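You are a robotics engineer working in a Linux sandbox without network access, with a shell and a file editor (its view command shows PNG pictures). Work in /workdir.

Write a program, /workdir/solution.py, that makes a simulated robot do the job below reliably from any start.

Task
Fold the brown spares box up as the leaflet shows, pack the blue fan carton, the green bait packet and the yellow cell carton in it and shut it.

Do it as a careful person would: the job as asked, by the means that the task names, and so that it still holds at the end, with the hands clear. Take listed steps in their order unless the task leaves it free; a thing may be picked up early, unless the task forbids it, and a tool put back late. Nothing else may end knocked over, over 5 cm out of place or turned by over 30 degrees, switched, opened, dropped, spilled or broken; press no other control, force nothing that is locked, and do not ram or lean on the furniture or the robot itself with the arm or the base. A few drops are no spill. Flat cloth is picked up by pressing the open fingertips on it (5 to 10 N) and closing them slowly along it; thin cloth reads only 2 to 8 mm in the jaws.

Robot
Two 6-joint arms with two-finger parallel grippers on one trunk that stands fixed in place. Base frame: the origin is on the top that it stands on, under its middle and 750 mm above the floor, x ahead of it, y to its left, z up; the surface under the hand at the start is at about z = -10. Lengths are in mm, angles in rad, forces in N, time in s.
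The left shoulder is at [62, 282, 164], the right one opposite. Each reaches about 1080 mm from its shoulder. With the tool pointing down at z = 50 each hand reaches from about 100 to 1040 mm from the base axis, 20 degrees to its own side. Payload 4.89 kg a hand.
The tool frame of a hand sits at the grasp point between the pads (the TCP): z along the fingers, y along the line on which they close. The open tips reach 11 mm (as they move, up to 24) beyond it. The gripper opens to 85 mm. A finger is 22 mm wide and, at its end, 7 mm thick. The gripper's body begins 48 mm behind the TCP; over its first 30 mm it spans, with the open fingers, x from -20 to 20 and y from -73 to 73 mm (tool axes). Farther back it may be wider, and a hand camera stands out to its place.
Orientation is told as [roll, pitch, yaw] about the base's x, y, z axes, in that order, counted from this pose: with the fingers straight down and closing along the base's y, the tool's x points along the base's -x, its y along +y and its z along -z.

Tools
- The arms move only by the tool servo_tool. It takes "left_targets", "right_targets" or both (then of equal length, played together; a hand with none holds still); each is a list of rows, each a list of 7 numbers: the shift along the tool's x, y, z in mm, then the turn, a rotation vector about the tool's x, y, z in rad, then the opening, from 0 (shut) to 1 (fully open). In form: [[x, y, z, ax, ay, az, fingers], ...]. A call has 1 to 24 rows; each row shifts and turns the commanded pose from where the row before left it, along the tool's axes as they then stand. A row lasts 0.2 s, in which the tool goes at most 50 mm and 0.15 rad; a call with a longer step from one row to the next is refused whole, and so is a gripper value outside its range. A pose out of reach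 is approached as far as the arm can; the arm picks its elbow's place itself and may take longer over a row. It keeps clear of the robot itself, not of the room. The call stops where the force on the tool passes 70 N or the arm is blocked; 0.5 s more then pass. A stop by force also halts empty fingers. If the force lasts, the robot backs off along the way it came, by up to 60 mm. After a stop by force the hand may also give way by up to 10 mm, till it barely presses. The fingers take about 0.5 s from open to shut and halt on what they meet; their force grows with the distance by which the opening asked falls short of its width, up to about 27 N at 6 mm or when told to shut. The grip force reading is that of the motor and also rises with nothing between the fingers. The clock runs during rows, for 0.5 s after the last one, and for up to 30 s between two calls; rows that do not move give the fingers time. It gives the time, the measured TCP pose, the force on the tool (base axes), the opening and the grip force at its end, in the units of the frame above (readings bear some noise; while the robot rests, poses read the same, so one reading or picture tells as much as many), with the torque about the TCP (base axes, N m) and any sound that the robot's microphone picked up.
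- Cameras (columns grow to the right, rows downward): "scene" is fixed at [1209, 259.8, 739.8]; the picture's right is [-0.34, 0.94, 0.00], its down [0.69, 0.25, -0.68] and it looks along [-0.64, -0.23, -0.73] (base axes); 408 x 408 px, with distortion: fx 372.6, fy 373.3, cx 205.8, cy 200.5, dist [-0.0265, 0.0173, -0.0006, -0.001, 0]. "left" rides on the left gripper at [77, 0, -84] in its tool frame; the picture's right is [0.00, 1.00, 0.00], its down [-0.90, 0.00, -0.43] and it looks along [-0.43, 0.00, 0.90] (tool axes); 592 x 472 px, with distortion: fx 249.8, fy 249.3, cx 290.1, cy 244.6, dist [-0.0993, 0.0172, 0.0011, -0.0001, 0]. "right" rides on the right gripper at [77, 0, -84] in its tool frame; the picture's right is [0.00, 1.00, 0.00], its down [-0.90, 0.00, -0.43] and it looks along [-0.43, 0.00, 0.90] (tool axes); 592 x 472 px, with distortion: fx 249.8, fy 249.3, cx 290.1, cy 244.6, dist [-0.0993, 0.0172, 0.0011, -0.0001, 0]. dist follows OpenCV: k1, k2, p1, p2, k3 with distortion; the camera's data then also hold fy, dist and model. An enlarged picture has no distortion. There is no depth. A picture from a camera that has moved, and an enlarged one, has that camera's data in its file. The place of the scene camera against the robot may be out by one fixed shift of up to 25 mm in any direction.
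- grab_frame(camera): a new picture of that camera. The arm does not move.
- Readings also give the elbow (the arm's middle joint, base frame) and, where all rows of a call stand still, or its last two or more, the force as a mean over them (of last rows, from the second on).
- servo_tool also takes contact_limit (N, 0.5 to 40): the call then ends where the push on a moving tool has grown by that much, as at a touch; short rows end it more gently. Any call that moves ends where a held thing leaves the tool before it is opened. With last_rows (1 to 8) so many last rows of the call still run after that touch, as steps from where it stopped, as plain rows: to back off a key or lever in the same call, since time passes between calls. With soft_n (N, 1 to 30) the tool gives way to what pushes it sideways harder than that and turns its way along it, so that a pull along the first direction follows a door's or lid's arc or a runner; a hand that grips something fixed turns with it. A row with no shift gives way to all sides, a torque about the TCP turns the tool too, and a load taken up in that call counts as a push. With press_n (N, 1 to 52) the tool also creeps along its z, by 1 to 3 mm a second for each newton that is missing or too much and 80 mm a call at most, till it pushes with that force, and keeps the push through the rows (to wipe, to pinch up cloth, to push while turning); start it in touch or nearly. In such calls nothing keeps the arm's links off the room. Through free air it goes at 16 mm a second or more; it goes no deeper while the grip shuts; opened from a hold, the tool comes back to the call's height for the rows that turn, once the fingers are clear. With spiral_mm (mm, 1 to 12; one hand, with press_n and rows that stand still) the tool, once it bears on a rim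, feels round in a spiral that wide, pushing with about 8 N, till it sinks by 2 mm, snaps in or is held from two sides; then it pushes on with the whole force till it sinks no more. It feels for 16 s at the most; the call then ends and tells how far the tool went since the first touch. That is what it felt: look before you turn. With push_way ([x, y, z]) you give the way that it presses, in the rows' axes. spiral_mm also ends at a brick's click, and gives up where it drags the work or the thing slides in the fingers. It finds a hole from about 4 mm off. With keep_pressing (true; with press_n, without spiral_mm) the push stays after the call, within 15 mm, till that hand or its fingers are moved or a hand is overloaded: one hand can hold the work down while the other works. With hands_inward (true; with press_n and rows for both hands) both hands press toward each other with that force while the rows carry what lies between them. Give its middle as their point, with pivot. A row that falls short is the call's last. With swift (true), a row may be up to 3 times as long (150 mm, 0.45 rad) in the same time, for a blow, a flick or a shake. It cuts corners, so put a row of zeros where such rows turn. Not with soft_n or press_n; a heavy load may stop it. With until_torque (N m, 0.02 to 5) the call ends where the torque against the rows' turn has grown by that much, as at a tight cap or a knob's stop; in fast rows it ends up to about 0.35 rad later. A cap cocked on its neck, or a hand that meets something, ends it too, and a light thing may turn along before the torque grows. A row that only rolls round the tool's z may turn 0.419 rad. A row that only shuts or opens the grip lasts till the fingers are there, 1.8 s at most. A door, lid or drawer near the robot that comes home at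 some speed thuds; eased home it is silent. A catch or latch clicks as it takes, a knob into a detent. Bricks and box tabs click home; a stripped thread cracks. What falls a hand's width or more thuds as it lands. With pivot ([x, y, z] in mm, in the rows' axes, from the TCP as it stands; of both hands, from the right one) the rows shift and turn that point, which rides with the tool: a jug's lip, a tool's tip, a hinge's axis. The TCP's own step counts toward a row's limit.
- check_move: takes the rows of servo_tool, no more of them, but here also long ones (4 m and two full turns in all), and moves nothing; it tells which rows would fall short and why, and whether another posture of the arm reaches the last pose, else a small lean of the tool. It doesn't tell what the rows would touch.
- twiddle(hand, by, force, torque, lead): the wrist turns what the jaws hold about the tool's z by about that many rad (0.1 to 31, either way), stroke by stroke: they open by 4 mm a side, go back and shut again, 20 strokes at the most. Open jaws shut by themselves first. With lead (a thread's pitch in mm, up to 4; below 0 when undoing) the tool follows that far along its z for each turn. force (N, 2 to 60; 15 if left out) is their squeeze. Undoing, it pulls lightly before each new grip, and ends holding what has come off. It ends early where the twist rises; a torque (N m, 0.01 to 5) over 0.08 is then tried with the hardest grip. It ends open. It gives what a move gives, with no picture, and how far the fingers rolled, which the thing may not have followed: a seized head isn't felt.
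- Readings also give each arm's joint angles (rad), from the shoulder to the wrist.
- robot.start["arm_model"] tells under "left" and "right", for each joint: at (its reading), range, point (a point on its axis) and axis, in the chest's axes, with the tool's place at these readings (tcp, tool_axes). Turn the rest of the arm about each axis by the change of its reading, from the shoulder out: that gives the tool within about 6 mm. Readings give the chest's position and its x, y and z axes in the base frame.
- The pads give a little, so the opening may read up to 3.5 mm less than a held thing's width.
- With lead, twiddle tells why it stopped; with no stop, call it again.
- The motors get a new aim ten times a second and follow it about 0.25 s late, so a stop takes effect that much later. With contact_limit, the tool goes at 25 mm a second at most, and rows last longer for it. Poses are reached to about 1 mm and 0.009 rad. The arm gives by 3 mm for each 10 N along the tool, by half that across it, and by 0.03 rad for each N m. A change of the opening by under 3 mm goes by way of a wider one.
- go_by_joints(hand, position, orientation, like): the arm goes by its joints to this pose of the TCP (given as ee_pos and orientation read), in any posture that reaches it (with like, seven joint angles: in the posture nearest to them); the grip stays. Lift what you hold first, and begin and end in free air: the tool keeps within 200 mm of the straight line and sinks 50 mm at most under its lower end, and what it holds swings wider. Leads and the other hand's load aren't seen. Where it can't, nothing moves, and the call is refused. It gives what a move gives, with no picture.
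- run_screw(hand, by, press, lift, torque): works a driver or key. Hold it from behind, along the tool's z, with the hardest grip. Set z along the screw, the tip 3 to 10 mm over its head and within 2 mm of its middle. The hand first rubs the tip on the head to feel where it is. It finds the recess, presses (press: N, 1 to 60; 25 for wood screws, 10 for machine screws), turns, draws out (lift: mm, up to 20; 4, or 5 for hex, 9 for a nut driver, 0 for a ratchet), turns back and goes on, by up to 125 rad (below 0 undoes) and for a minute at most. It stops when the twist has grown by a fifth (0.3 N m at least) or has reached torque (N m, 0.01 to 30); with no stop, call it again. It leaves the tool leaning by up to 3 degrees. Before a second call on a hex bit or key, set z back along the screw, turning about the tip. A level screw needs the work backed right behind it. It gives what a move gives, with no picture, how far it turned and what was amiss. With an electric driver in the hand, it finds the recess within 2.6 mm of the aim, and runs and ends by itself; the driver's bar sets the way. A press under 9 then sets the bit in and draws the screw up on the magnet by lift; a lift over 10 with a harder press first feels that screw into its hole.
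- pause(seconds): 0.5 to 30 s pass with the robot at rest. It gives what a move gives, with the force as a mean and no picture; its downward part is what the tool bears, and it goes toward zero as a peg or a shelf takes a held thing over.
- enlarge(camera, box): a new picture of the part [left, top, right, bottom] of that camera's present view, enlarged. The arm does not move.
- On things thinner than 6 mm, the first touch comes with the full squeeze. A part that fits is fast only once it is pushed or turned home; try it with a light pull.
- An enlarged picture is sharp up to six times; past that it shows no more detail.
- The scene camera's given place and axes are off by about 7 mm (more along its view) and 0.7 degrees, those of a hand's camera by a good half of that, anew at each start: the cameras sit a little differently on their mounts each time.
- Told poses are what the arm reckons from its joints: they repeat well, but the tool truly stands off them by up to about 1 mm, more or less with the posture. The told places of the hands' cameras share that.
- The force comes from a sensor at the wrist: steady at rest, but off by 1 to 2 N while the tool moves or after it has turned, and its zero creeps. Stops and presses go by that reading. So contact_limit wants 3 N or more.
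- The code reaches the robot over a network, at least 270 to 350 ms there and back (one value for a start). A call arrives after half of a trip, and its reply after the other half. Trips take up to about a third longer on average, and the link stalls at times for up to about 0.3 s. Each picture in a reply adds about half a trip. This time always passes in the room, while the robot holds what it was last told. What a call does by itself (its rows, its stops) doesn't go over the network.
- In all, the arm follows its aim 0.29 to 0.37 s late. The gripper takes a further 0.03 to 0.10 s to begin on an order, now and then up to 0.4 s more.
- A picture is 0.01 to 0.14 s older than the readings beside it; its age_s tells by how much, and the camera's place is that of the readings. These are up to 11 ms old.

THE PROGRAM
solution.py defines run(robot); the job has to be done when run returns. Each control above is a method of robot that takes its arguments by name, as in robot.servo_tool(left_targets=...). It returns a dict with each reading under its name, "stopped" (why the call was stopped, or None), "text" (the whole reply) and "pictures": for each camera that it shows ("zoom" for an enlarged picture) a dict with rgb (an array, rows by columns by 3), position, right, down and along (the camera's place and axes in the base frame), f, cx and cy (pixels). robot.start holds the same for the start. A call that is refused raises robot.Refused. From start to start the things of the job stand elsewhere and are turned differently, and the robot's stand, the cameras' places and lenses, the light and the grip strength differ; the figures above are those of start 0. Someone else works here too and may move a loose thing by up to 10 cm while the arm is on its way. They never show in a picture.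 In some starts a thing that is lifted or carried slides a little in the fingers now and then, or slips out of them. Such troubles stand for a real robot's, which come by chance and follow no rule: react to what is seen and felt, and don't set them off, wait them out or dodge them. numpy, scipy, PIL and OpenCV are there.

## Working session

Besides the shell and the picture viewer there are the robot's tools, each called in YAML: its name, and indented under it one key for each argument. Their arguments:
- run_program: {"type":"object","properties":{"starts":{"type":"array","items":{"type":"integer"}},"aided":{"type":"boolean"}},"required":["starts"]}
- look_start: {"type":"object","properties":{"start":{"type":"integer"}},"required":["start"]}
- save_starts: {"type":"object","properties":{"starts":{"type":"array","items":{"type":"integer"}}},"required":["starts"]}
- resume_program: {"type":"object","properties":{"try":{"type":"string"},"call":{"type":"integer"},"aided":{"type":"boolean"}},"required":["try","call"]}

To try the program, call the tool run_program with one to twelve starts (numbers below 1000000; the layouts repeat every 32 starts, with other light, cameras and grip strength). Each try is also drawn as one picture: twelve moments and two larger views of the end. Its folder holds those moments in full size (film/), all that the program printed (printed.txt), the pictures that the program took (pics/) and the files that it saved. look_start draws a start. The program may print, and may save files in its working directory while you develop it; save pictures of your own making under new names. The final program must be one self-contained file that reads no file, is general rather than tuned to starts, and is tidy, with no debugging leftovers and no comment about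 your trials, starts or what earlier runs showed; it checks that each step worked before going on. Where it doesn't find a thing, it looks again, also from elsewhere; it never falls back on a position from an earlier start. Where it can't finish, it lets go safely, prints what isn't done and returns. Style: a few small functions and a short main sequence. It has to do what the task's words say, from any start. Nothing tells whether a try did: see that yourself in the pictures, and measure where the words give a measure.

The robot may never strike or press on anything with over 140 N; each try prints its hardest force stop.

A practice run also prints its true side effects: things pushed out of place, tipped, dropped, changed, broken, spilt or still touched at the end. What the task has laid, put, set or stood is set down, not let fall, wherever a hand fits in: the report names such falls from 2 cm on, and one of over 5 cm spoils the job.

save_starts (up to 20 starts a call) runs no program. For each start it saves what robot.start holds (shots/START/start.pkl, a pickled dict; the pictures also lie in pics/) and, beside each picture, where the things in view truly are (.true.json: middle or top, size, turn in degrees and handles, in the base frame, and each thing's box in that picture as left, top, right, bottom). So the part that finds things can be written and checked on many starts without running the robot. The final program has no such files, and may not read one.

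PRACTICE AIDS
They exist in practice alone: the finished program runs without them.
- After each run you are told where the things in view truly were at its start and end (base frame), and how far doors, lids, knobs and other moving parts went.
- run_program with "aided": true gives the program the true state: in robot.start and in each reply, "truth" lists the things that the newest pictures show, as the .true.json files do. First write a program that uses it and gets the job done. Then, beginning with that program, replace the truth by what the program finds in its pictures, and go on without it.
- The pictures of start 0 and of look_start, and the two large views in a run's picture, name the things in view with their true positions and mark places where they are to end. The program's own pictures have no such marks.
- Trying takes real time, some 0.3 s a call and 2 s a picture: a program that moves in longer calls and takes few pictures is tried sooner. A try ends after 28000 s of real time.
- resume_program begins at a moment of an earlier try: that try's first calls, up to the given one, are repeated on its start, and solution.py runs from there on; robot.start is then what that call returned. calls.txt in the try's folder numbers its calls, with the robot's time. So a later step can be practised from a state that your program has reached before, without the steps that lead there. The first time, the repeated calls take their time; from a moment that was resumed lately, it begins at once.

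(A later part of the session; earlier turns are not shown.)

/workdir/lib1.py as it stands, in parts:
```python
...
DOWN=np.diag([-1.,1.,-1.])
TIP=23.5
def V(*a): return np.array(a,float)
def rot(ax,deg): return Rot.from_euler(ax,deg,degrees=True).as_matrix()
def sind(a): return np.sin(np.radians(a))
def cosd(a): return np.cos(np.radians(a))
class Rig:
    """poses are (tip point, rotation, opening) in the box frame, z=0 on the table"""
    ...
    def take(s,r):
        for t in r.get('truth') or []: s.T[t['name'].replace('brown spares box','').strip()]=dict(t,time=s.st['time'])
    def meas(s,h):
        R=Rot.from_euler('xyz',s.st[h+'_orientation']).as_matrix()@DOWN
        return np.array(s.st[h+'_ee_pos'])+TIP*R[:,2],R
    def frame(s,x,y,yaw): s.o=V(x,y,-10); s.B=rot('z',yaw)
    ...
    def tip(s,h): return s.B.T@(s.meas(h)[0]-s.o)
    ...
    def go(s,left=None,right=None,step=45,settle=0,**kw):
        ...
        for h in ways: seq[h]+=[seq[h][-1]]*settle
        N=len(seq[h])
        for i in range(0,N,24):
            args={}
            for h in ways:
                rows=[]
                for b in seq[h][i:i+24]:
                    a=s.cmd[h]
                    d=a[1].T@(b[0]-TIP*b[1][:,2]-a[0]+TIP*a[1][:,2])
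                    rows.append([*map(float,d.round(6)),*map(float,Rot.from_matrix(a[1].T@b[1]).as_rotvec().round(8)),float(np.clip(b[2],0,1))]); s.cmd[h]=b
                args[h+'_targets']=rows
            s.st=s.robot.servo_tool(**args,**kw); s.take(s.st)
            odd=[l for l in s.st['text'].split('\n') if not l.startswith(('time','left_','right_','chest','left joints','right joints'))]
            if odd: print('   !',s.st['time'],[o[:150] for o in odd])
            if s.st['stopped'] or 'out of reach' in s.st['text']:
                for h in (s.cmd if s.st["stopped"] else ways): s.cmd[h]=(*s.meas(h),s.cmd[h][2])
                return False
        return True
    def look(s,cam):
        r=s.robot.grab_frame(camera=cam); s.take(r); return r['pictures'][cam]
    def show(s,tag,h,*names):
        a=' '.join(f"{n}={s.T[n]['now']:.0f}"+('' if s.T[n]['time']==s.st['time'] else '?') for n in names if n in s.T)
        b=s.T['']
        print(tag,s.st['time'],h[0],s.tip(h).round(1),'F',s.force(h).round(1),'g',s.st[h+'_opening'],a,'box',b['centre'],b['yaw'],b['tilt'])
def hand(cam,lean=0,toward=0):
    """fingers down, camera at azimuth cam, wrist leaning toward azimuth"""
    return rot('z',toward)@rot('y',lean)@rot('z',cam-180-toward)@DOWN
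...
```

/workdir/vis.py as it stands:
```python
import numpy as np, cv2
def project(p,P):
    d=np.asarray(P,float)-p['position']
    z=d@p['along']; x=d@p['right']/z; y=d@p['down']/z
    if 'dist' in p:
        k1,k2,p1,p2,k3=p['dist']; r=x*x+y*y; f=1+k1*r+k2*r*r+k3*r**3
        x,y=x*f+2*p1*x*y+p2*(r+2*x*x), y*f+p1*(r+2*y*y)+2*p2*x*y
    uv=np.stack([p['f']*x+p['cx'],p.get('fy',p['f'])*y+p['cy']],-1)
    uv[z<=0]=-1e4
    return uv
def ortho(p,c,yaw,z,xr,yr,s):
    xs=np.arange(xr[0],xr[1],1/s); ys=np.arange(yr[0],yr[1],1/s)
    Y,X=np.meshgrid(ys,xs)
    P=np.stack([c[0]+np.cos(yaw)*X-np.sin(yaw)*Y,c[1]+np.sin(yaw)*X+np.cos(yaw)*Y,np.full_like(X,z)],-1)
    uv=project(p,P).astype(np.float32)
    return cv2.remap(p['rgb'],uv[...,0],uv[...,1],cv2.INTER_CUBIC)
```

run_program:
  starts: [25]
  aided: true

```text
start 25: the program ran to its end; ended at 80 s after 20 calls; force stops 0; side effects: spares box is still touched; picture: runs/008_start25/film.png
truly, at the start (base frame, mm): brown spares box middle [703.0, 31.0, -8.0], turned -90.0 degrees; blue fan carton middle [313.0, -34.0, 11.0], turned -82.0 degrees; brown spares box inside top [704.0, 31.0, -7.0], turned -90.0 degrees; green bait packet middle [397.0, -18.0, 11.0], turned -79.0 degrees; yellow cell carton middle [480.0, -2.0, 12.0], turned -76.0 degrees; brown spares box right front ear middle [615.0, -73.0, -8.0], turned to -0.0 degrees (shut 90.0, open 0.0); brown spares box left front ear middle [616.0, 135.0, -8.0], turned to -0.0 degrees (shut 90.0, open 0.0); narrow parts board middle [397.0, -18.0, -4.0], turned -79.0 degrees; brown spares box left side middle [703.0, 135.0, -8.0], turned to -0.0 degrees (shut 90.0, open 0.0); brown spares box right side middle [702.0, -73.0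, -8.0], turned to -0.0 degrees (shut 90.0, open 0.0); brown spares box inner wall middle [567.0, 31.0, -8.0], turned to 0.0 degrees (shut 90.0, open 0.0); brown spares box wall top middle [592.0, 31.0, -8.0], turned to -0.0 degrees (shut 90.0, open 0.0); brown spares box front wall middle [618.0, 31.0, -8.0], turned to -0.0 degrees (shut 90.0, open 0.0); box leaflet middle [864.0, -276.0, 123.0], turned 174.0 degrees; brown spares box left back ear middle [787.0, 135.0, -8.0], turned to 0.0 degrees (shut 90.0, open 0.0); brown spares box right back ear middle [786.0, -73.0, -8.0], turned to 0.0 degrees (shut 90.0, open 0.0)
truly, at the end (base frame, mm): brown spares box middle [706.0, 31.0, -8.0], turned -90.0 degrees; blue fan carton middle [313.0, -34.0, 11.0], turned -82.0 degrees; brown spares box inside top [707.0, 31.0, -7.0], turned -90.0 degrees; green bait packet middle [397.0, -18.0, 11.0], turned -79.0 degrees; yellow cell carton middle [480.0, -2.0, 12.0], turned -76.0 degrees; brown spares box right side middle [706.0, -74.0, -8.0], turned to 0.2 degrees (shut 90.0, open 0.0); brown spares box left side middle [706.0, 119.0, 13.0], turned to 71.9 degrees (shut 90.0, open 0.0); brown spares box right back ear middle [789.0, -73.0, -8.0], turned to 0.2 degrees (shut 90.0, open 0.0); brown spares box right front ear middle [619.0, -73.0, -8.0], turned to 0.0 degrees (shut 90.0, open 0.0); brown spares box left front ear middle [619.0, 120.0, 13.0], turned to -1.0 degrees (shut 90.0, open 0.0); brown spares box left back ear middle [789.0, 119.0, 13.0], turned to -1.0 degrees (shut 90.0, open 0.0); brown spares box back wall middle [790.0, 31.0, -8.0], turned to 0.1 degrees (shut 90.0, open 0.0); brown spares box front wall middle [621.0, 31.0, -8.0], turned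 to 0.0 degrees (shut 90.0, open 0.0); brown spares box wall top middle [596.0, 31.0, -8.0], turned to -0.0 degrees (shut 90.0, open 0.0); brown spares box inner wall middle [570.0, 31.0, -8.0], turned to -0.0 degrees (shut 90.0, open 0.0); brown spares box right lid wing middle [871.0, -63.0, -8.0], turned to -0.0 degrees (shut 90.0, open 0.0)
truly, parts that move: brown spares box right front ear turns from 90 (shut) to 0 (open) degrees: -0 at the start, -0 to -0 on the way, 0 at the end; brown spares box left front ear turns from 90 (shut) to 0 (open) degrees: -0 at the start, -3.9 to -0 on the way, -1 at the end; brown spares box left side turns from 90 (shut) to 0 (open) degrees: -0 at the start, -0 to 136.5 on the way, 71.9 at the end; brown spares box right side turns from 90 (shut) to 0 (open) degrees: -0 at the start, -0 to 0.2 on the way, 0.2 at the end; brown spares box inner wall turns from 90 (shut) to 0 (open) degrees: 0 at the start, 0 to 0 on the way, -0 at the end; brown spares box wall top turns from 90 (shut) to 0 (open) degrees: -0 at the start, -0 to -0 on the way, -0 at the end; brown spares box front wall turns from 90 (shut) to 0 (open) degrees: -0 at the start, -0 to -0 on the way, 0 at the end; brown spares box left back ear turns from 90 (shut) to 0 (open) degrees: 0 at the start, -3.9 to 0.1 on the way, -1 at the end
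   ! 7.0 ["stopped in row 10 (left hand): the force on the tool changed by as much as was asked; the commanded pose now lies on the row's line, as far along as t"]
hold 10.2 r [67.6  0.3  2.5] F [ 5.8 -8.7 32.9] g 0.0  box [703.0, 31.0, -8.0] -90.0 0
-135 13.8 l [-137.8    0.5    1.4] F [-7.2 -0.7 -0.1] g 0.0 left side=0 box [703.0, 31.0, -8.0] -90.0 0
    13.8 r [67.5  0.8  2.5] F [ 5.6 -7.8 32.6] g 0.0  box [703.0, 31.0, -8.0] -90.0 0
-130 15.6 l [-136.8    1.2    1.2] F [-17.6  -0.3   1.8] g 0.0 left side=-0 box [704.0, 30.0, -8.0] -90.0 0
    15.6 r [68.3  1.9  2.5] F [ 7.4 -5.5 32.1] g 0.0  box [704.0, 30.0, -8.0] -90.0 0
10 18.1 l [-135.7    1.     7.1] F [-17.8   0.9  -0.1] g 0.0 left side=8 box [704.0, 30.0, -8.0] -90.0 0
20 20.6 l [-134.2    1.2   13.7] F [-18.    0.2   0.6] g 0.0 left side=16 box [704.0, 30.0, -8.0] -90.0 0
40 23.8 l [-126.5    1.1   28.6] F [-16.4  -0.    7.3] g 0.0 left side=38 box [704.0, 29.0, -9.0] -90.0 0
60 27.0 l [-115.1    1.3   39.2] F [-11.9  -3.   12.3] g 0.0 left side=58 box [705.0, 29.0, -9.0] -90.0 0
rel 29.6 l [-144.3    0.1   20.3] F [ 0.6  0.2 -0.2] g 0.0 left side=28 box [705.0, 29.0, -8.0] -90.0 0
90 33.2 l [-94.4   0.2  25.1] F [-2.3 -0.  -1.7] g 0.0 left side=88 box [705.0, 30.0, -8.0] -90.0 0
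rel 36.2 l [-145.3    0.2   21.3] F [ 0.6  0.1 -0. ] g 0.0 left side=44 box [705.0, 30.0, -8.0] -90.0 0
105 40.1 l [-84.8   0.3  37.5] F [-3.2 -0.2 -1.1] g 0.0 left side=103 box [705.0, 30.0, -8.0] -90.0 0
rel 43.5 l [-144.8    0.2   25.5] F [ 0.8 -0.3  0. ] g 0.0 left side=53 box [705.0, 30.0, -8.0] -90.0 0
120 47.5 l [-76.8   0.3  33.8] F [-3.1  0.2 -0.1] g 0.0 left side=117 box [705.0, 30.0, -8.0] -90.0 0
rel 51.1 l [-144.9    0.1   25.3] F [ 0.9  0.1 -0.2] g 0.0 left side=61 box [705.0, 30.0, -8.0] -90.0 0
140 55.4 l [-68.3   0.5  26. ] F [-5.8 -0.3  2.3] g 0.0 left side=136 box [705.0, 30.0, -8.0] -90.0 0
rel 59.1 l [-145.2    0.1   25.2] F [ 0.7 -0.  -0.3] g 0.0 left side=72 box [705.0, 30.0, -8.0] -90.0 0
later 80.1 l [-145.1    0.1   25.1] F [ 0.7 -0.2 -0.4] g 0.0 left side=72 box [706.0, 31.0, -8.0] -90.0 0
```

```bash
cd /workdir
cat lib1.py > solution.py; cat >> solution.py <<'E'
def run(robot):
    g=Rig(robot); g.frame(705,30,-90); g.look('scene')
    for a,w in ((135,25),(135,0),(135,0),(150,0),(165,0),(178,0)):
        g.go(left=[V(-94,0,25),V(-94,0,36),V(-94-36*cosd(120),0,2+36*sind(120)),V(-94-36*cosd(a),0,2+36*sind(a))],step=8,settle=3); g.show(a,'left','left side')
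        if w: g.st=robot.pause(seconds=w); g.take(g.st); g.show('later','left','left side')
        g.go(left=[V(-94,0,46),V(-145,0,25)],step=8,settle=3); g.show('rel','left','left side')
E
```

```text
(no output)
```

resume_program:
  try: "008_start25"
  call: 19
  aided: true

```text
start 25: the program ran to its end; ended at 138 s after 14 calls; force stops 0; side effects: spares box is still touched; picture: runs/009_start25/film.png
truly, at the start (base frame, mm): brown spares box middle [703.0, 31.0, -8.0], turned -90.0 degrees; blue fan carton middle [313.0, -34.0, 11.0], turned -82.0 degrees; brown spares box inside top [704.0, 31.0, -7.0], turned -90.0 degrees; green bait packet middle [397.0, -18.0, 11.0], turned -79.0 degrees; yellow cell carton middle [480.0, -2.0, 12.0], turned -76.0 degrees; brown spares box right front ear middle [615.0, -73.0, -8.0], turned to -0.0 degrees (shut 90.0, open 0.0); brown spares box left front ear middle [616.0, 135.0, -8.0], turned to -0.0 degrees (shut 90.0, open 0.0); narrow parts board middle [397.0, -18.0, -4.0], turned -79.0 degrees; brown spares box left side middle [703.0, 135.0, -8.0], turned to -0.0 degrees (shut 90.0, open 0.0); brown spares box right side middle [702.0, -73.0, -8.0], turned to -0.0 degrees (shut 90.0, open 0.0); brown spares box inner wall middle [567.0, 31.0, -8.0], turned to 0.0 degrees (shut 90.0, open 0.0); brown spares box wall top middle [592.0, 31.0, -8.0], turned to -0.0 degrees (shut 90.0, open 0.0); brown spares box front wall middle [618.0, 31.0, -8.0], turned to -0.0 degrees (shut 90.0, open 0.0); box leaflet middle [864.0, -276.0, 123.0], turned 174.0 degrees; brown spares box left back ear middle [787.0, 135.0, -8.0], turned to 0.0 degrees (shut 90.0, open 0.0); brown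 spares box right back ear middle [786.0, -73.0, -8.0], turned to 0.0 degrees (shut 90.0, open 0.0)
truly, at the end (base frame, mm): brown spares box middle [706.0, 31.0, -8.0], turned -90.0 degrees; blue fan carton middle [313.0, -34.0, 11.0], turned -82.0 degrees; brown spares box inside top [708.0, 31.0, -7.0], turned -90.0 degrees; green bait packet middle [397.0, -18.0, 11.0], turned -79.0 degrees; yellow cell carton middle [480.0, -2.0, 12.0], turned -76.0 degrees; brown spares box right side middle [706.0, -74.0, -8.0], turned to 0.3 degrees (shut 90.0, open 0.0); brown spares box left side middle [706.0, 111.0, 14.0], turned to 91.6 degrees (shut 90.0, open 0.0); brown spares box right back ear middle [790.0, -73.0, -8.0], turned to 0.2 degrees (shut 90.0, open 0.0); brown spares box left front ear middle [626.0, 130.0, 15.0], turned to -39.3 degrees (shut 90.0, open 0.0); brown spares box left back ear middle [784.0, 128.0, 14.0], turned to -39.3 degrees (shut 90.0, open 0.0); brown spares box right front ear middle [619.0, -73.0, -8.0], turned to 0.0 degrees (shut 90.0, open 0.0); brown spares box back wall middle [790.0, 31.0, -8.0], turned to 0.2 degrees (shut 90.0, open 0.0); brown spares box front wall middle [622.0, 31.0, -8.0], turned to 0.0 degrees (shut 90.0, open 0.0); brown spares box wall top middle [596.0, 31.0, -8.0], turned to -0.0 degrees (shut 90.0, open 0.0); brown spares box inner wall middle [570.0, 31.0, -8.0], turned to -0.0 degrees (shut 90.0, open 0.0); brown spares box right lid wing middle [872.0, -63.0, -8.0], turned to 0.0 degrees (shut 90.0, open 0.0)
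truly, parts that move: brown spares box right front ear turns from 90 (shut) to 0 (open) degrees: -0 at the start, -0 to -0 on the way, 0 at the end; brown spares box left front ear turns from 90 (shut) to 0 (open) degrees: -0 at the start, -78.9 to -0 on the way, -39.3 at the end; brown spares box left side turns from 90 (shut) to 0 (open) degrees: -0 at the start, -0 to 161.1 on the way, 91.6 at the end; brown spares box right side turns from 90 (shut) to 0 (open) degrees: -0 at the start, -0 to 0.3 on the way, 0.3 at the end; brown spares box inner wall turns from 90 (shut) to 0 (open) degrees: 0 at the start, 0 to 0 on the way, -0 at the end; brown spares box wall top turns from 90 (shut) to 0 (open) degrees: -0 at the start, -0 to -0 on the way, -0 at the end; brown spares box front wall turns from 90 (shut) to 0 (open) degrees: -0 at the start, -0 to -0 on the way, 0 at the end; brown spares box left back ear turns from 90 (shut) to 0 (open) degrees: 0 at the start, -78.8 to 0.1 on the way, -39.3 at the end
135 64.2 l [-69.5   0.1  28.5] F [-2.7  0.   0.8] g 0.0 left side=134 box [705.0, 30.0, -8.0] -90.0 0
later 90.0 l [-69.4  -0.1  28.5] F [-2.3  0.5  0.9] g 0.0 left side=134 box [706.0, 30.0, -8.0] -90.0 0
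rel 93.9 l [-145.7   -0.    25.1] F [ 0.6 -0.3 -0.4] g 0.0 left side=79 box [706.0, 31.0, -8.0] -90.0 0
135 98.3 l [-69.3   0.1  28.4] F [-2.6  0.2  0.6] g 0.0 left side=134 box [706.0, 31.0, -8.0] -90.0 0
rel 102.1 l [-145.8   -0.2   25.2] F [ 0.4  0.  -0.6] g 0.0 left side=79 box [706.0, 31.0, -8.0] -90.0 0
135 106.5 l [-69.5   0.2  28.4] F [-2.7 -0.   0.4] g 0.0 left side=134 box [706.0, 31.0, -8.0] -90.0 0
rel 110.3 l [-146.1   -0.1   25.5] F [ 0.6 -0.1 -0.5] g 0.0 left side=79 box [706.0, 31.0, -8.0] -90.0 0
150 114.9 l [-66.1   0.2  23.7] F [-9.1 -2.7  7.9] g 0.0 left side=143 box [706.0, 31.0, -9.0] -90.0 0
rel 119.1 l [-145.9    0.2   25.5] F [ 0.4 -0.3 -0.4] g 0.0 left side=82 box [706.0, 31.0, -8.0] -90.0 0
165 123.9 l [-64.    0.4  18.1] F [-15.6  -5.8  18.2] g 0.0 left side=153 box [706.0, 31.0, -9.0] -90.0 0
rel 128.3 l [-146.2   -0.1   25.2] F [ 0.6 -0.1 -0.6] g 0.0 left side=87 box [706.0, 31.0, -8.0] -90.0 0
178 133.3 l [-64.1   0.7  13. ] F [-15.3  -5.6  20.8] g 0.0 left side=161 box [706.0, 31.0, -9.0] -90.0 0
rel 137.7 l [-146.2   -0.1   25.2] F [ 0.6 -0.2 -0.4] g 0.0 left side=92 box [706.0, 31.0, -8.0] -90.0 0
```

```bash
cd /workdir
cat > data.py <<'E'
import json,pickle,glob,os,numpy as np
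IDS=[i for i in sorted(int(x) for x in os.listdir('shots')) if os.path.exists(f'shots/{i}/start.pkl')]
def load(i):
    th={}
    for f in glob.glob(f'shots/{i}/pics/*.true.json'):
        for t in json.load(open(f))['things']: th[t['name']]=t
    return pickle.load(open(f'shots/{i}/start.pkl','rb')),th
E
python3 -c "
from vis import *
from data import *
ims=[]
for i in IDS:
    s,th=load(i)
    im=ortho(s['pictures']['scene'],(0,0),0,-10,(150,1150),(-450,400),.26)
    im=np.ascontiguousarray(im)
    for y in (0,200): cv2.line(im,(int((y+450)*.26),0),(int((y+450)*.26),300),(255,0,0),1)
    for x in (600,800): cv2.line(im,(0,int((x-150)*.26)),(300,int((x-150)*.26)),(0,0,255),1)
    cv2.putText(im,str(i),(180,250),0,.6,(255,255,0),2)
    ims.append(im)
cv2.imwrite('view/lay.png',np.vstack([np.hstack(ims[8*k:8*k+8]) for k in range(4)])[:,:,::-1])
"
```

```text
(no output)
```

View /workdir/view/lay.png

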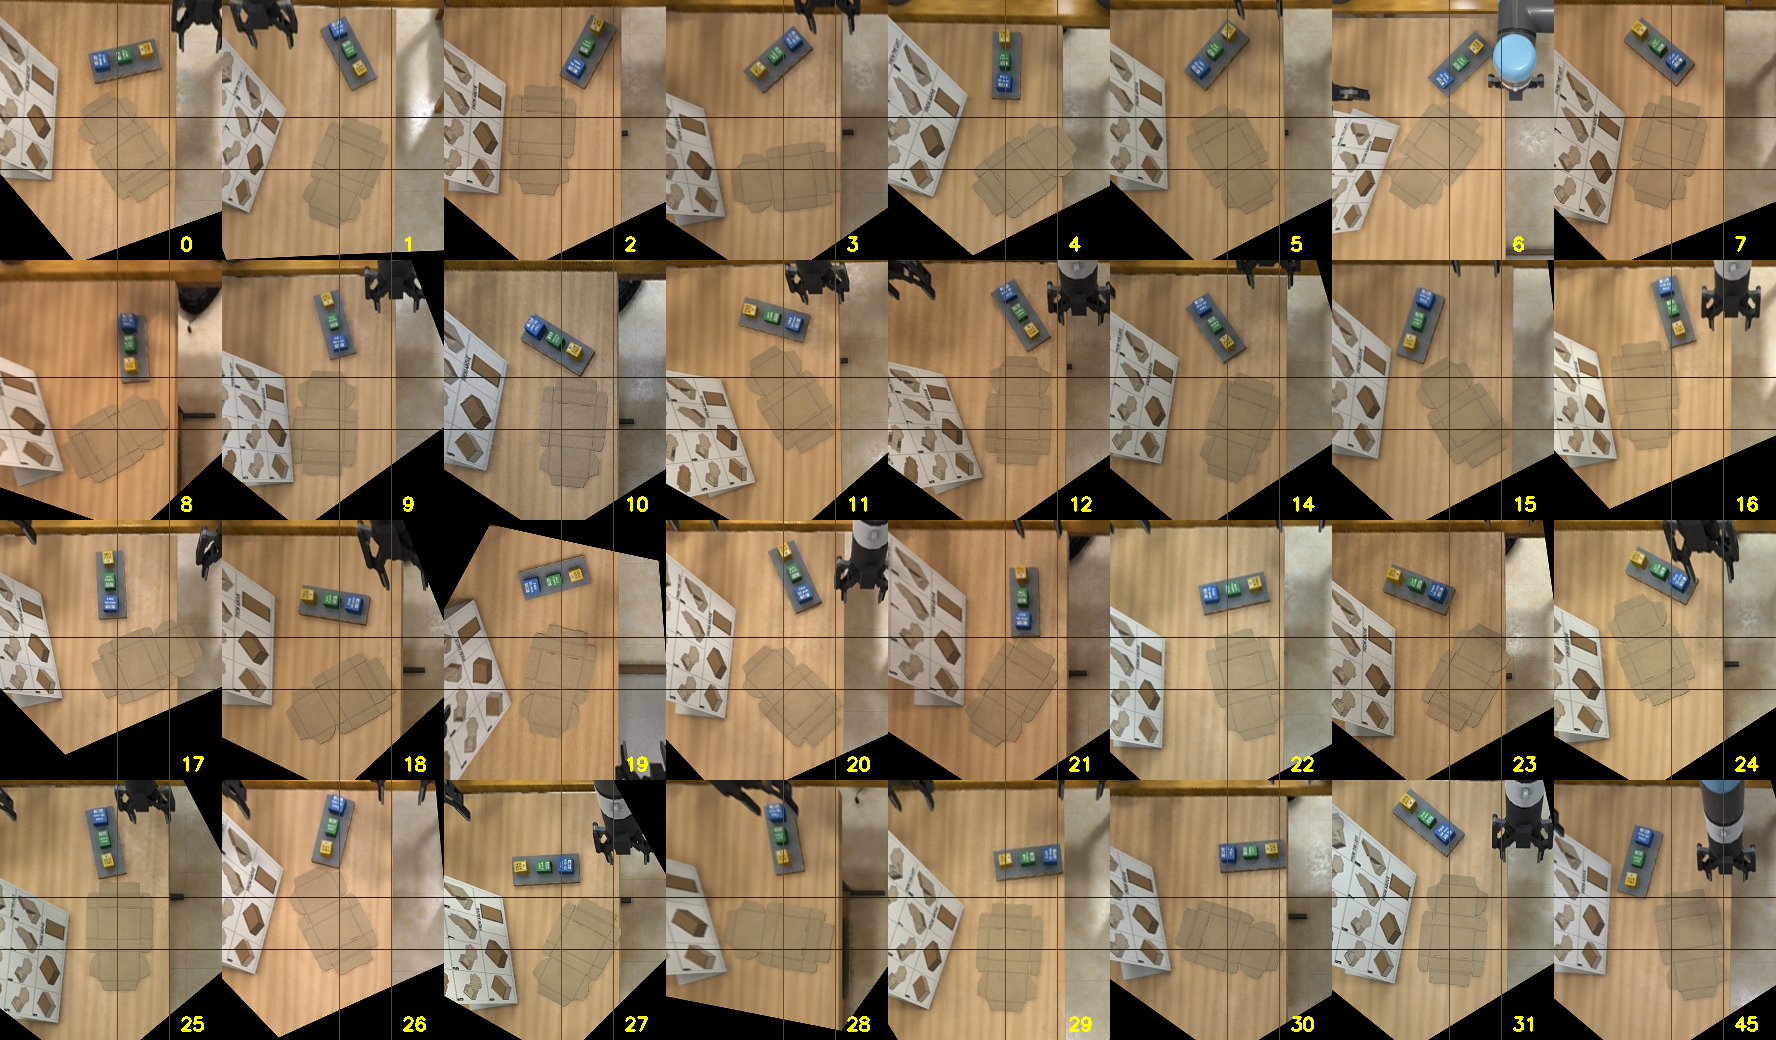

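```bash
cd /workdir
cat > st1.py <<'E'
def locate(g):
    b=g.T['']; g.frame(b['centre'][0],b['centre'][1],b['yaw'])
def angles(g,tag,cams=('scene',)):
    for c in cams: g.look(c)
    print(tag,g.st['time'],{n:round(t['now']) for n,t in sorted(g.T.items()) if 'now' in t and t['time']==g.st['time']},g.T['']['centre'],g.T['']['yaw'])
def slide(g,x,y,yaw):
    b=g.T['']; c=V(*b['centre'][:2],0); a=b['yaw']; g.frame(0,0,0)
    p0=c+rot('z',a)@V(0,35,0); p1=V(x,y,0)+rot('z',yaw)@V(0,35,0)
    d=yaw-a
    g.go(left=[(p0+V(0,0,150),hand(180-d/2),.8),p0+V(0,0,10)],right=(V(520,-150,300),hand(270),.5))
    g.go(left=p0+V(0,0,-12),step=1,contact_limit=3); z=V(0,0,g.tip('left')[2]-4); g.show('touch','left')
    g.go(left=[p0+z,(p1+z,hand(180+d/2))],step=10,settle=2); g.show('slid','left')
    g.go(left=p1+V(0,0,100),step=15); angles(g,'placed')
def hold(g,h,p,R,op):
    g.go(**{h:[(p+V(0,0,80),R,op),p+V(0,0,12)]})
    g.go(**{h:p+V(0,0,-15)},step=4,settle=2); g.show('hold',h)
def side(g,s):
    n=('left side','right side')[s>0]
    P=lambda u,z: V(s*(81.5+11+u),10,z)
    g.go(left=[(P(52,80),hand(180),0),P(52,8)])
    g.go(left=P(52,-2),step=3,settle=2); g.show('table','left'); z=g.tip('left')[2]+.3
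    g.go(left=[P(52,z),P(40,z)],step=3,settle=2); g.show('edge','left',n)
    g.go(left=[P(40*cosd(a),z+40*sind(a)) for a in range(4,41,4)],settle=2); g.show('40','left',n)
    g.go(left=[P(44*cosd(a),z+42*sind(a)) for a in (50,60,70)]+[P(0,36),P(-14,33),P(-23,27.5)],step=4,settle=10); g.show('over','left',n)
    g.go(left=[P(0,40),P(20,70)],step=10); g.show('rel','left',n); g.show('  ','right')
def ear(g,h,s,e,R):
    n=('left','right')[s>0]+(' front ear',' back ear')[e>0]
    P=lambda u,v,z=22: V(s*(87-u),e*(58.3+v),z)
    g.go(**{h:[(P(-30,40,75),R,0),P(-30,40)]})
    g.go(**{h:[P(0,40),P(25,28),P(42,5),P(42,-15),P(30,-30)]},step=7,settle=3); g.show('ear',h,n,'left side','right side')
    g.go(**{h:[P(42,-15),P(42,5),P(42,25),P(42,25,75)]},step=15); g.show('rel',h,n,'left side','right side')
E
cat lib1.py st1.py > solution.py; cat >> solution.py <<'E'
def run(robot):
    g=Rig(robot); slide(g,760,140,0); locate(g)
    g.go(left=(V(-140,10,100),hand(180),0))
    hold(g,'right',V(0,-42,0),hand(270,25,270),.4)
    side(g,-1); ear(g,'left',-1,1,hand(180)); angles(g,'a')
    side(g,1); ear(g,'left',1,1,hand(180)); angles(g,'b')
    g.go(right=[V(0,-42,10),V(0,-100,80)],step=15); locate(g)
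    hold(g,'left',V(0,36,0),hand(90,25,90),.3)
    ear(g,'right',-1,-1,hand(180,15,270)); ear(g,'right',1,-1,hand(180,20,250)); angles(g,'c',('scene','left','right'))
E
```

```text
(no output)
```

run_program:
  starts: [25]
  aided: true

```text
start 25: the program ran to its end; ended at 125 s after 42 calls; force stops 0; side effects: spares box is still touched; spares box left back ear is still touched; picture: runs/010_start25/film.png
truly, at the start (base frame, mm): brown spares box middle [703.0, 31.0, -8.0], turned -90.0 degrees; blue fan carton middle [313.0, -34.0, 11.0], turned -82.0 degrees; brown spares box inside top [704.0, 31.0, -7.0], turned -90.0 degrees; green bait packet middle [397.0, -18.0, 11.0], turned -79.0 degrees; yellow cell carton middle [480.0, -2.0, 12.0], turned -76.0 degrees; brown spares box right front ear middle [615.0, -73.0, -8.0], turned to -0.0 degrees (shut 90.0, open 0.0); brown spares box left front ear middle [616.0, 135.0, -8.0], turned to -0.0 degrees (shut 90.0, open 0.0); narrow parts board middle [397.0, -18.0, -4.0], turned -79.0 degrees; brown spares box left side middle [703.0, 135.0, -8.0], turned to -0.0 degrees (shut 90.0, open 0.0); brown spares box right side middle [702.0, -73.0, -8.0], turned to -0.0 degrees (shut 90.0, open 0.0); brown spares box inner wall middle [567.0, 31.0, -8.0], turned to 0.0 degrees (shut 90.0, open 0.0); brown spares box wall top middle [592.0, 31.0, -8.0], turned to -0.0 degrees (shut 90.0, open 0.0); brown spares box front wall middle [618.0, 31.0, -8.0], turned to -0.0 degrees (shut 90.0, open 0.0); box leaflet middle [864.0, -276.0, 123.0], turned 174.0 degrees; brown spares box left back ear middle [787.0, 135.0, -8.0], turned to 0.0 degrees (shut 90.0, open 0.0); brown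 spares box right back ear middle [786.0, -73.0, -8.0], turned to 0.0 degrees (shut 90.0, open 0.0)
truly, at the end (base frame, mm): brown spares box middle [750.0, 98.0, -9.0], turned -70.0 degrees; blue fan carton middle [313.0, -34.0, 11.0], turned -82.0 degrees; brown spares box inside top [752.0, 98.0, -7.0], turned -70.0 degrees; green bait packet middle [397.0, -18.0, 11.0], turned -79.0 degrees; yellow cell carton middle [480.0, -2.0, 12.0], turned -76.0 degrees; brown spares box back wall middle [829.0, 127.0, -9.0], turned to 0.3 degrees (shut 90.0, open 0.0); brown spares box right back ear middle [832.0, 55.0, 22.0], turned to 80.7 degrees (shut 90.0, open 0.0); brown spares box left back ear middle [786.0, 182.0, 22.0], turned to 80.0 degrees (shut 90.0, open 0.0); brown spares box right front ear middle [714.0, 15.0, 24.0], turned to 80.2 degrees (shut 90.0, open 0.0); brown spares box right side middle [782.0, 12.0, 12.0], turned to 65.8 degrees (shut 90.0, open 0.0); brown spares box left side middle [719.0, 182.0, 12.0], turned to 68.0 degrees (shut 90.0, open 0.0); brown spares box front wall middle [671.0, 68.0, -8.0], turned to 0.2 degrees (shut 90.0, open 0.0); brown spares box wall top middle [647.0, 60.0, -8.0], turned to 0.0 degrees (shut 90.0, open 0.0); brown spares box inner wall middle [623.0, 51.0, -8.0], turned to 0.0 degrees (shut 90.0, open 0.0); brown spares box lid middle [904.0, 154.0, -8.0], turned to -0.0 degrees (shut 90.0, open 0.0); brown spares box left front ear middle [669.0, 136.0, 23.0], turned to 80.1 degrees (shut 90.0, open 0.0)
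truly, parts that move: brown spares box right front ear turns from 90 (shut) to 0 (open) degrees: -0 at the start, -0.1 to 146.4 on the way, 80.2 at the end; brown spares box left front ear turns from 90 (shut) to 0 (open) degrees: -0 at the start, -0 to 151.3 on the way, 80.1 at the end; brown spares box left side turns from 90 (shut) to 0 (open) degrees: -0 at the start, -0 to 131.8 on the way, 68 at the end; brown spares box right side turns from 90 (shut) to 0 (open) degrees: -0 at the start, -0 to 132.2 on the way, 65.8 at the end; brown spares box inner wall turns from 90 (shut) to 0 (open) degrees: 0 at the start, 0 to 0 on the way, 0 at the end; brown spares box wall top turns from 90 (shut) to 0 (open) degrees: -0 at the start, -0 to -0 on the way, 0 at the end; brown spares box front wall turns from 90 (shut) to 0 (open) degrees: -0 at the start, -0 to 0.3 on the way, 0.2 at the end; brown spares box left back ear turns from 90 (shut) to 0 (open) degrees: 0 at the start, 0 to 153.1 on the way, 80 at the end
.2] g 0.0 left back ear=153 left side=69 right side=0 box [750.0, 97.0, -8.0] -70.0 0
rel 57.5 l [-45.1  83.4  74.2] F [ 0.5  0.  -0.8] g 0.0 left back ear=81 left side=68 right side=0 box [750.0, 98.0, -8.0] -70.0 0
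a 57.5 {'back wall': 0, 'front wall': 0, 'inner wall': 0, 'left back ear': 81, 'left front ear': 0, 'left lid wing': 0, 'left side': 68, 'lid': 0, 'right front ear': 0, 'right side': 0, 'wall top': 0} [750.0, 98.0, -8.0] -70.0
table 62.8 l [144.5   9.1   0.6] F [-1.4 -1.8  5.3] g 0.0  box [750.0, 98.0, -8.0] -70.0 0
edge 65.3 l [137.1   9.4   1.4] F [14.6  3.4 -0.7] g 0.0 right side=1 box [750.0, 98.0, -8.0] -70.0 0
40 68.7 l [126.9   9.5  29.2] F [11.8  1.6  3.1] g 0.0 right side=40 box [750.0, 99.0, -8.0] -70.0 0
over 76.2 l [70.6  9.5 27.2] F [ 3.5 -0.5  0.1] g 0.0 right side=132 box [750.0, 99.0, -8.0] -69.0 0
rel 78.7 l [111.8   9.3  69.2] F [ 0.  -0.5 -1.1] g 0.0 right side=74 box [750.0, 99.0, -8.0] -69.0 0
   78.7 r [ -1.1 -39.    6.5] F [-0.5 -1.9 36.7] g 35.5  box [750.0, 99.0, -8.0] -69.0 0
ear 86.2 l [57.  28.1 21.5] F [-0.3  0.5 -0.8] g 0.0 right back ear=155 left side=68 right side=68 box [750.0, 99.0, -8.0] -70.0 0
rel 89.2 l [44.8 82.8 74. ] F [ 0.4 -0.  -0.9] g 0.0 right back ear=83 left side=68 right side=68 box [750.0, 99.0, -8.0] -70.0 0
b 89.2 {'back wall': 0, 'front wall': 0, 'inner wall': 0, 'left back ear': 81, 'left front ear': 0, 'left side': 68, 'lid': 0, 'right back ear': 83, 'right front ear': 0, 'right side': 68, 'wall top': 0} [750.0, 99.0, -8.0] -70.0
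   ! 91.5 ['stopped in row 5 (right hand): the held thing left the tool; the commanded pose is now the measured one']
hold 99.0 l [ 0.7 38.   7.2] F [-5.4 -9.1 42.6] g 24.9  box [749.0, 98.0, -9.0] -70.0 0
ear 108.4 r [-56.9 -28.7  22.2] F [-0.9 -2.3 -0.1] g 0.0 left front ear=151 left side=68 right side=68 box [750.0, 98.0, -9.0] -70.0 0
rel 111.4 r [-45.  -84.3  75. ] F [-1.5 -2.1 -0.5] g 0.0 left front ear=80 left side=68 right side=68 box [750.0, 98.0, -9.0] -70.0 0
ear 120.3 r [ 56.6 -29.   21.7] F [-2.1 -2.3 -0.1] g 0.0 right front ear=146 left side=68 right side=66 box [750.0, 98.0, -9.0] -70.0 0
rel 123.4 r [ 44.8 -83.8  74.3] F [-1.5 -1.5 -0.3] g 0.0 right front ear=80 left side=68 right side=66 box [750.0, 98.0, -9.0] -70.0 0
c 123.4 {'back wall': 0, 'front wall': 0, 'inner wall': 0, 'left back ear': 80, 'left front ear': 80, 'left side': 68, 'lid': 0, 'right back ear': 81, 'right front ear': 80, 'right side': 66, 'wall top': 0} [750.0, 98.0, -9.0] -70.0
```

```bash
cd /workdir; head -12 runs/010_start25/printed.txt | cut -c1-260
```

```text
   ! 8.5 ["stopped in row 17 (left hand): the force on the tool changed by as much as was asked; the commanded pose now lies on the row's line, as far along as t"]
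touch 8.5 l [738.1  31.1  -3.7] F [ 0.2 -0.3  1.3] g 68.4  box [703.0, 31.0, -8.0] -90.0 0
slid 13.1 l [761.1 173.7  -4.1] F [-1.  -4.   9.9] g 69.2  box [749.0, 97.0, -8.0] -70.0 0
placed 15.7 {'back wall': 0, 'front wall': 0, 'inner wall': 0, 'left back ear': 0, 'left front ear': 0, 'left lid wing': 0, 'left side': 0, 'lid': 0, 'right back ear': 0, 'right side': 0, 'wall top': 0} [749.0, 98.0, -8.0] -70.0
hold 26.6 r [ -0.4 -40.8   6.2] F [ 1.  -6.4 36.7] g 35.5  box [749.0, 98.0, -8.0] -70.0 0
table 30.4 l [-144.7   11.5   -1.1] F [ 0.1 -0.2 -0.4] g 0.0  box [749.0, 98.0, -8.0] -70.0 0
edge 32.8 l [-137.2   11.6    0.7] F [-11.8  -0.5   1.8] g 0.0 left side=0 box [749.0, 98.0, -8.0] -70.0 0
40 36.2 l [-127.8   12.3   28. ] F [-13.3   0.1   4.4] g 0.0 left side=37 box [750.0, 97.0, -8.0] -70.0 0
over 43.7 l [-69.9  10.6  28.4] F [-1.3  1.1  2.2] g 0.0 left side=132 box [750.0, 97.0, -8.0] -70.0 0
rel 46.1 l [-112.9   10.7   70.4] F [ 0.  -0.2 -0.7] g 0.0 left side=74 box [750.0, 97.0, -8.0] -70.0 0
   46.1 r [  0.1 -39.7   6.2] F [ 1.8 -4.5 37.3] g 35.5  box [750.0, 97.0, -8.0] -70.0 0
ear 53.6 l [-57.4  29.   22.6] F [ 0.7  0.2 -0.2] g 0.0 left back ear=153 left side=69 right side=0 box [750.0, 97.0, -8.0] -70.0 0
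```

```bash
cd /workdir
python3 - <<'E'
s=open('lib1.py').read()
s=s.replace("TIP=23.5\n","def TIP(g): return np.sqrt(57.5**2-(42.5*g-5.7)**2)-33.4\n")
s=s.replace("np.array(s.st[h+'_ee_pos'])+TIP*R[:,2]","np.array(s.st[h+'_ee_pos'])+TIP(s.st[h+'_opening']/85)*R[:,2]")
s=s.replace("b[0]-TIP*b[1][:,2]-a[0]+TIP*a[1][:,2]","b[0]-TIP(b[2])*b[1][:,2]-a[0]+TIP(a[2])*a[1][:,2]")
s=s.replace("[o[:150] for o in odd]","[o[:110] for o in odd]")
s=s.replace("step=45","step=42")
open('lib1.py','w').write(s)
E
cat > st2.py <<'E'
def jaws(B,w,lean,cam,x=0,e=-1):
    """inner finger's tip corner at B=(y,z); the wrist leans toward e*y"""
    return (V(x,B[0]+e*w/2*cosd(lean),B[1]-w/2*sind(lean)),hand(cam,lean,90*e),w/85)
def front(g,cam):
    N=('front wall','wall top','inner wall','left side','right side','left front ear','right front ear')
    def back(y,z,lean): return jaws((y-7*cosd(lean),z-7*sind(lean)),40,lean,cam)
    g.go(right=[back(-163,80,0),back(-163,8,0)])
    g.go(right=back(-163,-3,0),step=3,settle=2); g.show('table','right'); z=g.tip('right')[2]+.3
    g.go(right=[back(-163,z,0),back(-151,z,0)],step=3,settle=2); g.show('edge','right',*N)
    arc=lambda a,r,lean=0: back(-61.6-r*cosd(a),z+r*sind(a),lean)
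    g.go(right=[arc(a,89.5) for a in range(2,21,2)],settle=2); g.show('20','right',*N)
    g.go(right=[arc(a,89.5) for a in range(24,61,4)],settle=2); g.show('60','right',*N)
    g.go(right=[arc(70,90,8),arc(80,89,16),arc(90,86,25),arc(97,82,25)],step=6,settle=2); g.show('97','right',*N)
    g.go(right=[back(-35,75,25),back(-25,65,25),jaws((-27,53),41,25,cam)],step=6,settle=2); g.show('180','right',*N)
    g.go(right=[jaws((-28,40),37,15,cam),jaws((-33,29),31,7,cam)],step=4,settle=2); g.show('225','right',*N)
    g.go(right=[jaws((-43,21),21,0,cam)],step=4,settle=2); g.show('250','right',*N)
    g.look('left')
    g.go(right=[jaws((-48,19),16,0,cam),jaws((-53.3,18),10,0,cam)],step=4,settle=2); g.show('270','right',*N)
    g.go(right=(None,None,0),settle=3); g.show('pinch','right',*N)
    g.go(right=V(0,-58.3,12),step=2,settle=3); g.show('down','right',*N)
    g.go(right=[V(0,-58.3,18),(None,None,.4)],settle=3); g.show('open','right',*N)
    g.go(right=V(0,-58.3,80),step=10,settle=3); g.show('up','right',*N)
    g.look('left')
E
cat lib1.py st1.py st2.py > solution.py; cat >> solution.py <<'E'
def run(robot):
    g=Rig(robot); angles(g,'s'); locate(g)
    front(g,0)
E
```

```text
(no output)
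```

resume_program:
  try: "010_start25"
  call: 42
  aided: true

```text
start 25: the program ran to its end; ended at 170 s after 18 calls; force stops 0; side effects: spares box is still touched; spares box left back ear is still touched; picture: runs/011_start25/film.png
truly, at the start (base frame, mm): brown spares box middle [703.0, 31.0, -8.0], turned -90.0 degrees; blue fan carton middle [313.0, -34.0, 11.0], turned -82.0 degrees; brown spares box inside top [704.0, 31.0, -7.0], turned -90.0 degrees; green bait packet middle [397.0, -18.0, 11.0], turned -79.0 degrees; yellow cell carton middle [480.0, -2.0, 12.0], turned -76.0 degrees; brown spares box right front ear middle [615.0, -73.0, -8.0], turned to -0.0 degrees (shut 90.0, open 0.0); brown spares box left front ear middle [616.0, 135.0, -8.0], turned to -0.0 degrees (shut 90.0, open 0.0); narrow parts board middle [397.0, -18.0, -4.0], turned -79.0 degrees; brown spares box left side middle [703.0, 135.0, -8.0], turned to -0.0 degrees (shut 90.0, open 0.0); brown spares box right side middle [702.0, -73.0, -8.0], turned to -0.0 degrees (shut 90.0, open 0.0); brown spares box inner wall middle [567.0, 31.0, -8.0], turned to 0.0 degrees (shut 90.0, open 0.0); brown spares box wall top middle [592.0, 31.0, -8.0], turned to -0.0 degrees (shut 90.0, open 0.0); brown spares box front wall middle [618.0, 31.0, -8.0], turned to -0.0 degrees (shut 90.0, open 0.0); box leaflet middle [864.0, -276.0, 123.0], turned 174.0 degrees; brown spares box left back ear middle [787.0, 135.0, -8.0], turned to 0.0 degrees (shut 90.0, open 0.0); brown spares box right back ear middle [786.0, -73.0, -8.0], turned to 0.0 degrees (shut 90.0, open 0.0)
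truly, at the end (base frame, mm): brown spares box middle [751.0, 98.0, -9.0], turned -70.0 degrees; blue fan carton middle [313.0, -34.0, 11.0], turned -82.0 degrees; brown spares box inside top [753.0, 98.0, -7.0], turned -70.0 degrees; green bait packet middle [397.0, -18.0, 11.0], turned -79.0 degrees; yellow cell carton middle [480.0, -2.0, 12.0], turned -76.0 degrees; brown spares box back wall middle [830.0, 127.0, -9.0], turned to 0.3 degrees (shut 90.0, open 0.0); brown spares box right back ear middle [833.0, 55.0, 22.0], turned to 80.7 degrees (shut 90.0, open 0.0); brown spares box left back ear middle [787.0, 182.0, 22.0], turned to 80.0 degrees (shut 90.0, open 0.0); brown spares box left front ear middle [670.0, 136.0, 23.0], turned to 80.1 degrees (shut 90.0, open 0.0); brown spares box right front ear middle [714.0, 15.0, 24.0], turned to 80.2 degrees (shut 90.0, open 0.0); brown spares box right side middle [782.0, 12.0, 12.0], turned to 65.8 degrees (shut 90.0, open 0.0); brown spares box left side middle [720.0, 182.0, 12.0], turned to 67.6 degrees (shut 90.0, open 0.0); brown spares box front wall middle [672.0, 69.0, -8.0], turned to 0.1 degrees (shut 90.0, open 0.0); brown spares box wall top middle [648.0, 60.0, -8.0], turned to 0.6 degrees (shut 90.0, open 0.0); brown spares box lid middle [904.0, 154.0, -8.0], turned to -0.1 degrees (shut 90.0, open 0.0); brown spares box inner wall middle [624.0, 51.0, -8.0], turned to 0.7 degrees (shut 90.0, open 0.0)
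truly, parts that move: brown spares box right front ear turns from 90 (shut) to 0 (open) degrees: -0 at the start, -0.1 to 146.4 on the way, 80.2 at the end; brown spares box left front ear turns from 90 (shut) to 0 (open) degrees: -0 at the start, -0 to 151.3 on the way, 80.1 at the end; brown spares box left side turns from 90 (shut) to 0 (open) degrees: -0 at the start, -0 to 131.8 on the way, 67.6 at the end; brown spares box right side turns from 90 (shut) to 0 (open) degrees: -0 at the start, -0 to 132.2 on the way, 65.8 at the end; brown spares box inner wall turns from 90 (shut) to 0 (open) degrees: 0 at the start, 0 to 0.8 on the way, 0.7 at the end; brown spares box wall top turns from 90 (shut) to 0 (open) degrees: -0 at the start, -0 to 0.6 on the way, 0.6 at the end; brown spares box front wall turns from 90 (shut) to 0 (open) degrees: -0 at the start, -0 to 0.5 on the way, 0.1 at the end; brown spares box left back ear turns from 90 (shut) to 0 (open) degrees: 0 at the start, 0 to 153.1 on the way, 80 at the end
 0, 'right back ear': 81, 'right front ear': 80, 'right side': 66, 'wall top': 0} [750.0, 98.0, -9.0] -70.0
table 135.7 r [   0.1 -189.2    0.1] F [2.2 0.6 5.8] g 40.1  box [751.0, 98.0, -9.0] -70.0 0
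edge 138.3 r [   0.2 -178.6    0.1] F [ 3.1 -0.3 -0.5] g 40.1 front wall=0 wall top=0 inner wall=0 left side=68 right side=66 left front ear=80 right front ear=80 box [751.0, 98.0, -9.0] -70.0 0
20 141.7 r [   0.7 -172.6   30.3] F [ 1.9  2.1 -0.5] g 39.5 front wall=0 wall top=1 inner wall=1 left side=68 right side=66 left front ear=80 right front ear=80 box [751.0, 98.0, -9.0] -70.0 0
60 145.2 r [   0.2 -133.5   77.2] F [ 1.9  2.4 -0.7] g 39.5 front wall=0 wall top=1 inner wall=1 left side=68 right side=66 left front ear=80 right front ear=80 box [751.0, 98.0, -9.0] -70.0 0
97 148.8 r [  0.6 -75.8  69.8] F [ 1.1  4.1 -0.2] g 39.5 front wall=0 wall top=1 inner wall=1 left side=68 right side=66 left front ear=80 right front ear=80 box [751.0, 98.0, -9.0] -70.0 0
180 151.8 r [  0.5 -45.4  44.2] F [ 1.3  4.4 -0.1] g 41.2 front wall=0 wall top=1 inner wall=1 left side=68 right side=66 left front ear=80 right front ear=80 box [751.0, 98.0, -9.0] -70.0 0
225 155.0 r [  0.6 -48.1  26.6] F [ 1.9  2.9 -0.4] g 31.2 front wall=0 wall top=1 inner wall=1 left side=68 right side=66 left front ear=80 right front ear=80 box [751.0, 98.0, -9.0] -70.0 0
250 156.9 r [  0.8 -52.9  20.7] F [ 1.8  2.5 -0.4] g 20.7 front wall=0 wall top=1 inner wall=1 left side=68 right side=66 left front ear=80 right front ear=80 box [751.0, 98.0, -9.0] -70.0 0
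270 159.3 r [  0.4 -58.3  17.3] F [ 2.1  2.7 -0.4] g 9.7 front wall=0 wall top=1 inner wall=1 left side=68 right side=66 left front ear=80 right front ear=80 box [751.0, 98.0, -9.0] -70.0 0
pinch 161.3 r [  0.4 -58.2  17.3] F [ 2.1  2.8 -0.5] g 0.0 front wall=0 wall top=1 inner wall=1 left side=68 right side=66 left front ear=80 right front ear=80 box [751.0, 98.0, -9.0] -70.0 0
down 163.6 r [  0.7 -58.1  11.7] F [ 2.2  2.3 -0.5] g 0.0 front wall=0 wall top=1 inner wall=1 left side=68 right side=66 left front ear=80 right front ear=80 box [751.0, 98.0, -9.0] -70.0 0
open 165.8 r [  0.6 -58.2  17.4] F [ 2.   2.7 -0.7] g 34.0 front wall=0 wall top=1 inner wall=1 left side=68 right side=66 left front ear=80 right front ear=80 box [751.0, 98.0, -9.0] -70.0 0
up 168.8 r [  0.3 -57.6  79.9] F [ 2.   2.5 -0.7] g 34.0 front wall=0 wall top=1 inner wall=1 left side=68 right side=66 left front ear=80 right front ear=80 box [751.0, 98.0, -9.0] -70.0 0
```

```bash
cd /workdir; python3 - <<'E'
s=open('st2.py').read()
s=s.replace("""    g.go(right=[back(-163,z,0),back(-151,z,0)],step=3,settle=2); g.show('edge','right',*N)
""","""    for y in (-163,-152,-150,-148):
        g.go(right=back(y,z,0),step=3,settle=2); g.show(y,'right',*N)
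""")
s=s.replace("""    g.go(right=[arc(a,89.5) for a in range(2,21,2)],settle=2); g.show('20','right',*N)
    g.go(right=[arc(a,89.5) for a in range(24,61,4)]""","""    for a in (2,4,8): g.go(right=arc(a,86.4),step=3,settle=2); g.show(a,'right',*N)
    g.go(right=[arc(a,86.4) for a in range(10,21,2)],settle=2); g.show('20','right',*N)
    g.go(right=[arc(a,86.4) for a in range(24,61,4)]""").replace("arc(70,90,8),arc(80,89,16),arc(90,86,25)","arc(70,87,8),arc(80,86,16),arc(90,84,25)")
open('st2.py','w').write(s)
s=open('lib1.py').read()
s=s.replace('''f"{n}={s.T[n]['now']:.0f}"''','''f"{''.join(w[0] for w in n.split())}={s.T[n]['now']:.0f}"''')
s=s.replace("'box',b['centre'],b['yaw'],b['tilt']","'box',*map(int,b['centre']),int(b['yaw']),b['tilt']")
s=s.replace("def hand(","""def short(n): return ''.join(w[0] for w in n.split())
def hand(""")
open('lib1.py','w').write(s)
s=open('st1.py').read()
s=s.replace("{n:round(t['now']) for n,t in sorted(g.T.items()) if 'now' in t and t['time']==g.st['time']}","' '.join(f\"{short(n)}={t['now']:.0f}\" for n,t in sorted(g.T.items()) if 'now' in t and t['time']==g.st['time'])")
open('st1.py','w').write(s)
E
cat lib1.py st1.py st2.py > solution.py; cat >> solution.py <<'E'
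def run(robot):
    g=Rig(robot); angles(g,'s'); locate(g)
    front(g,0)
E
```

```text
(no output)
```

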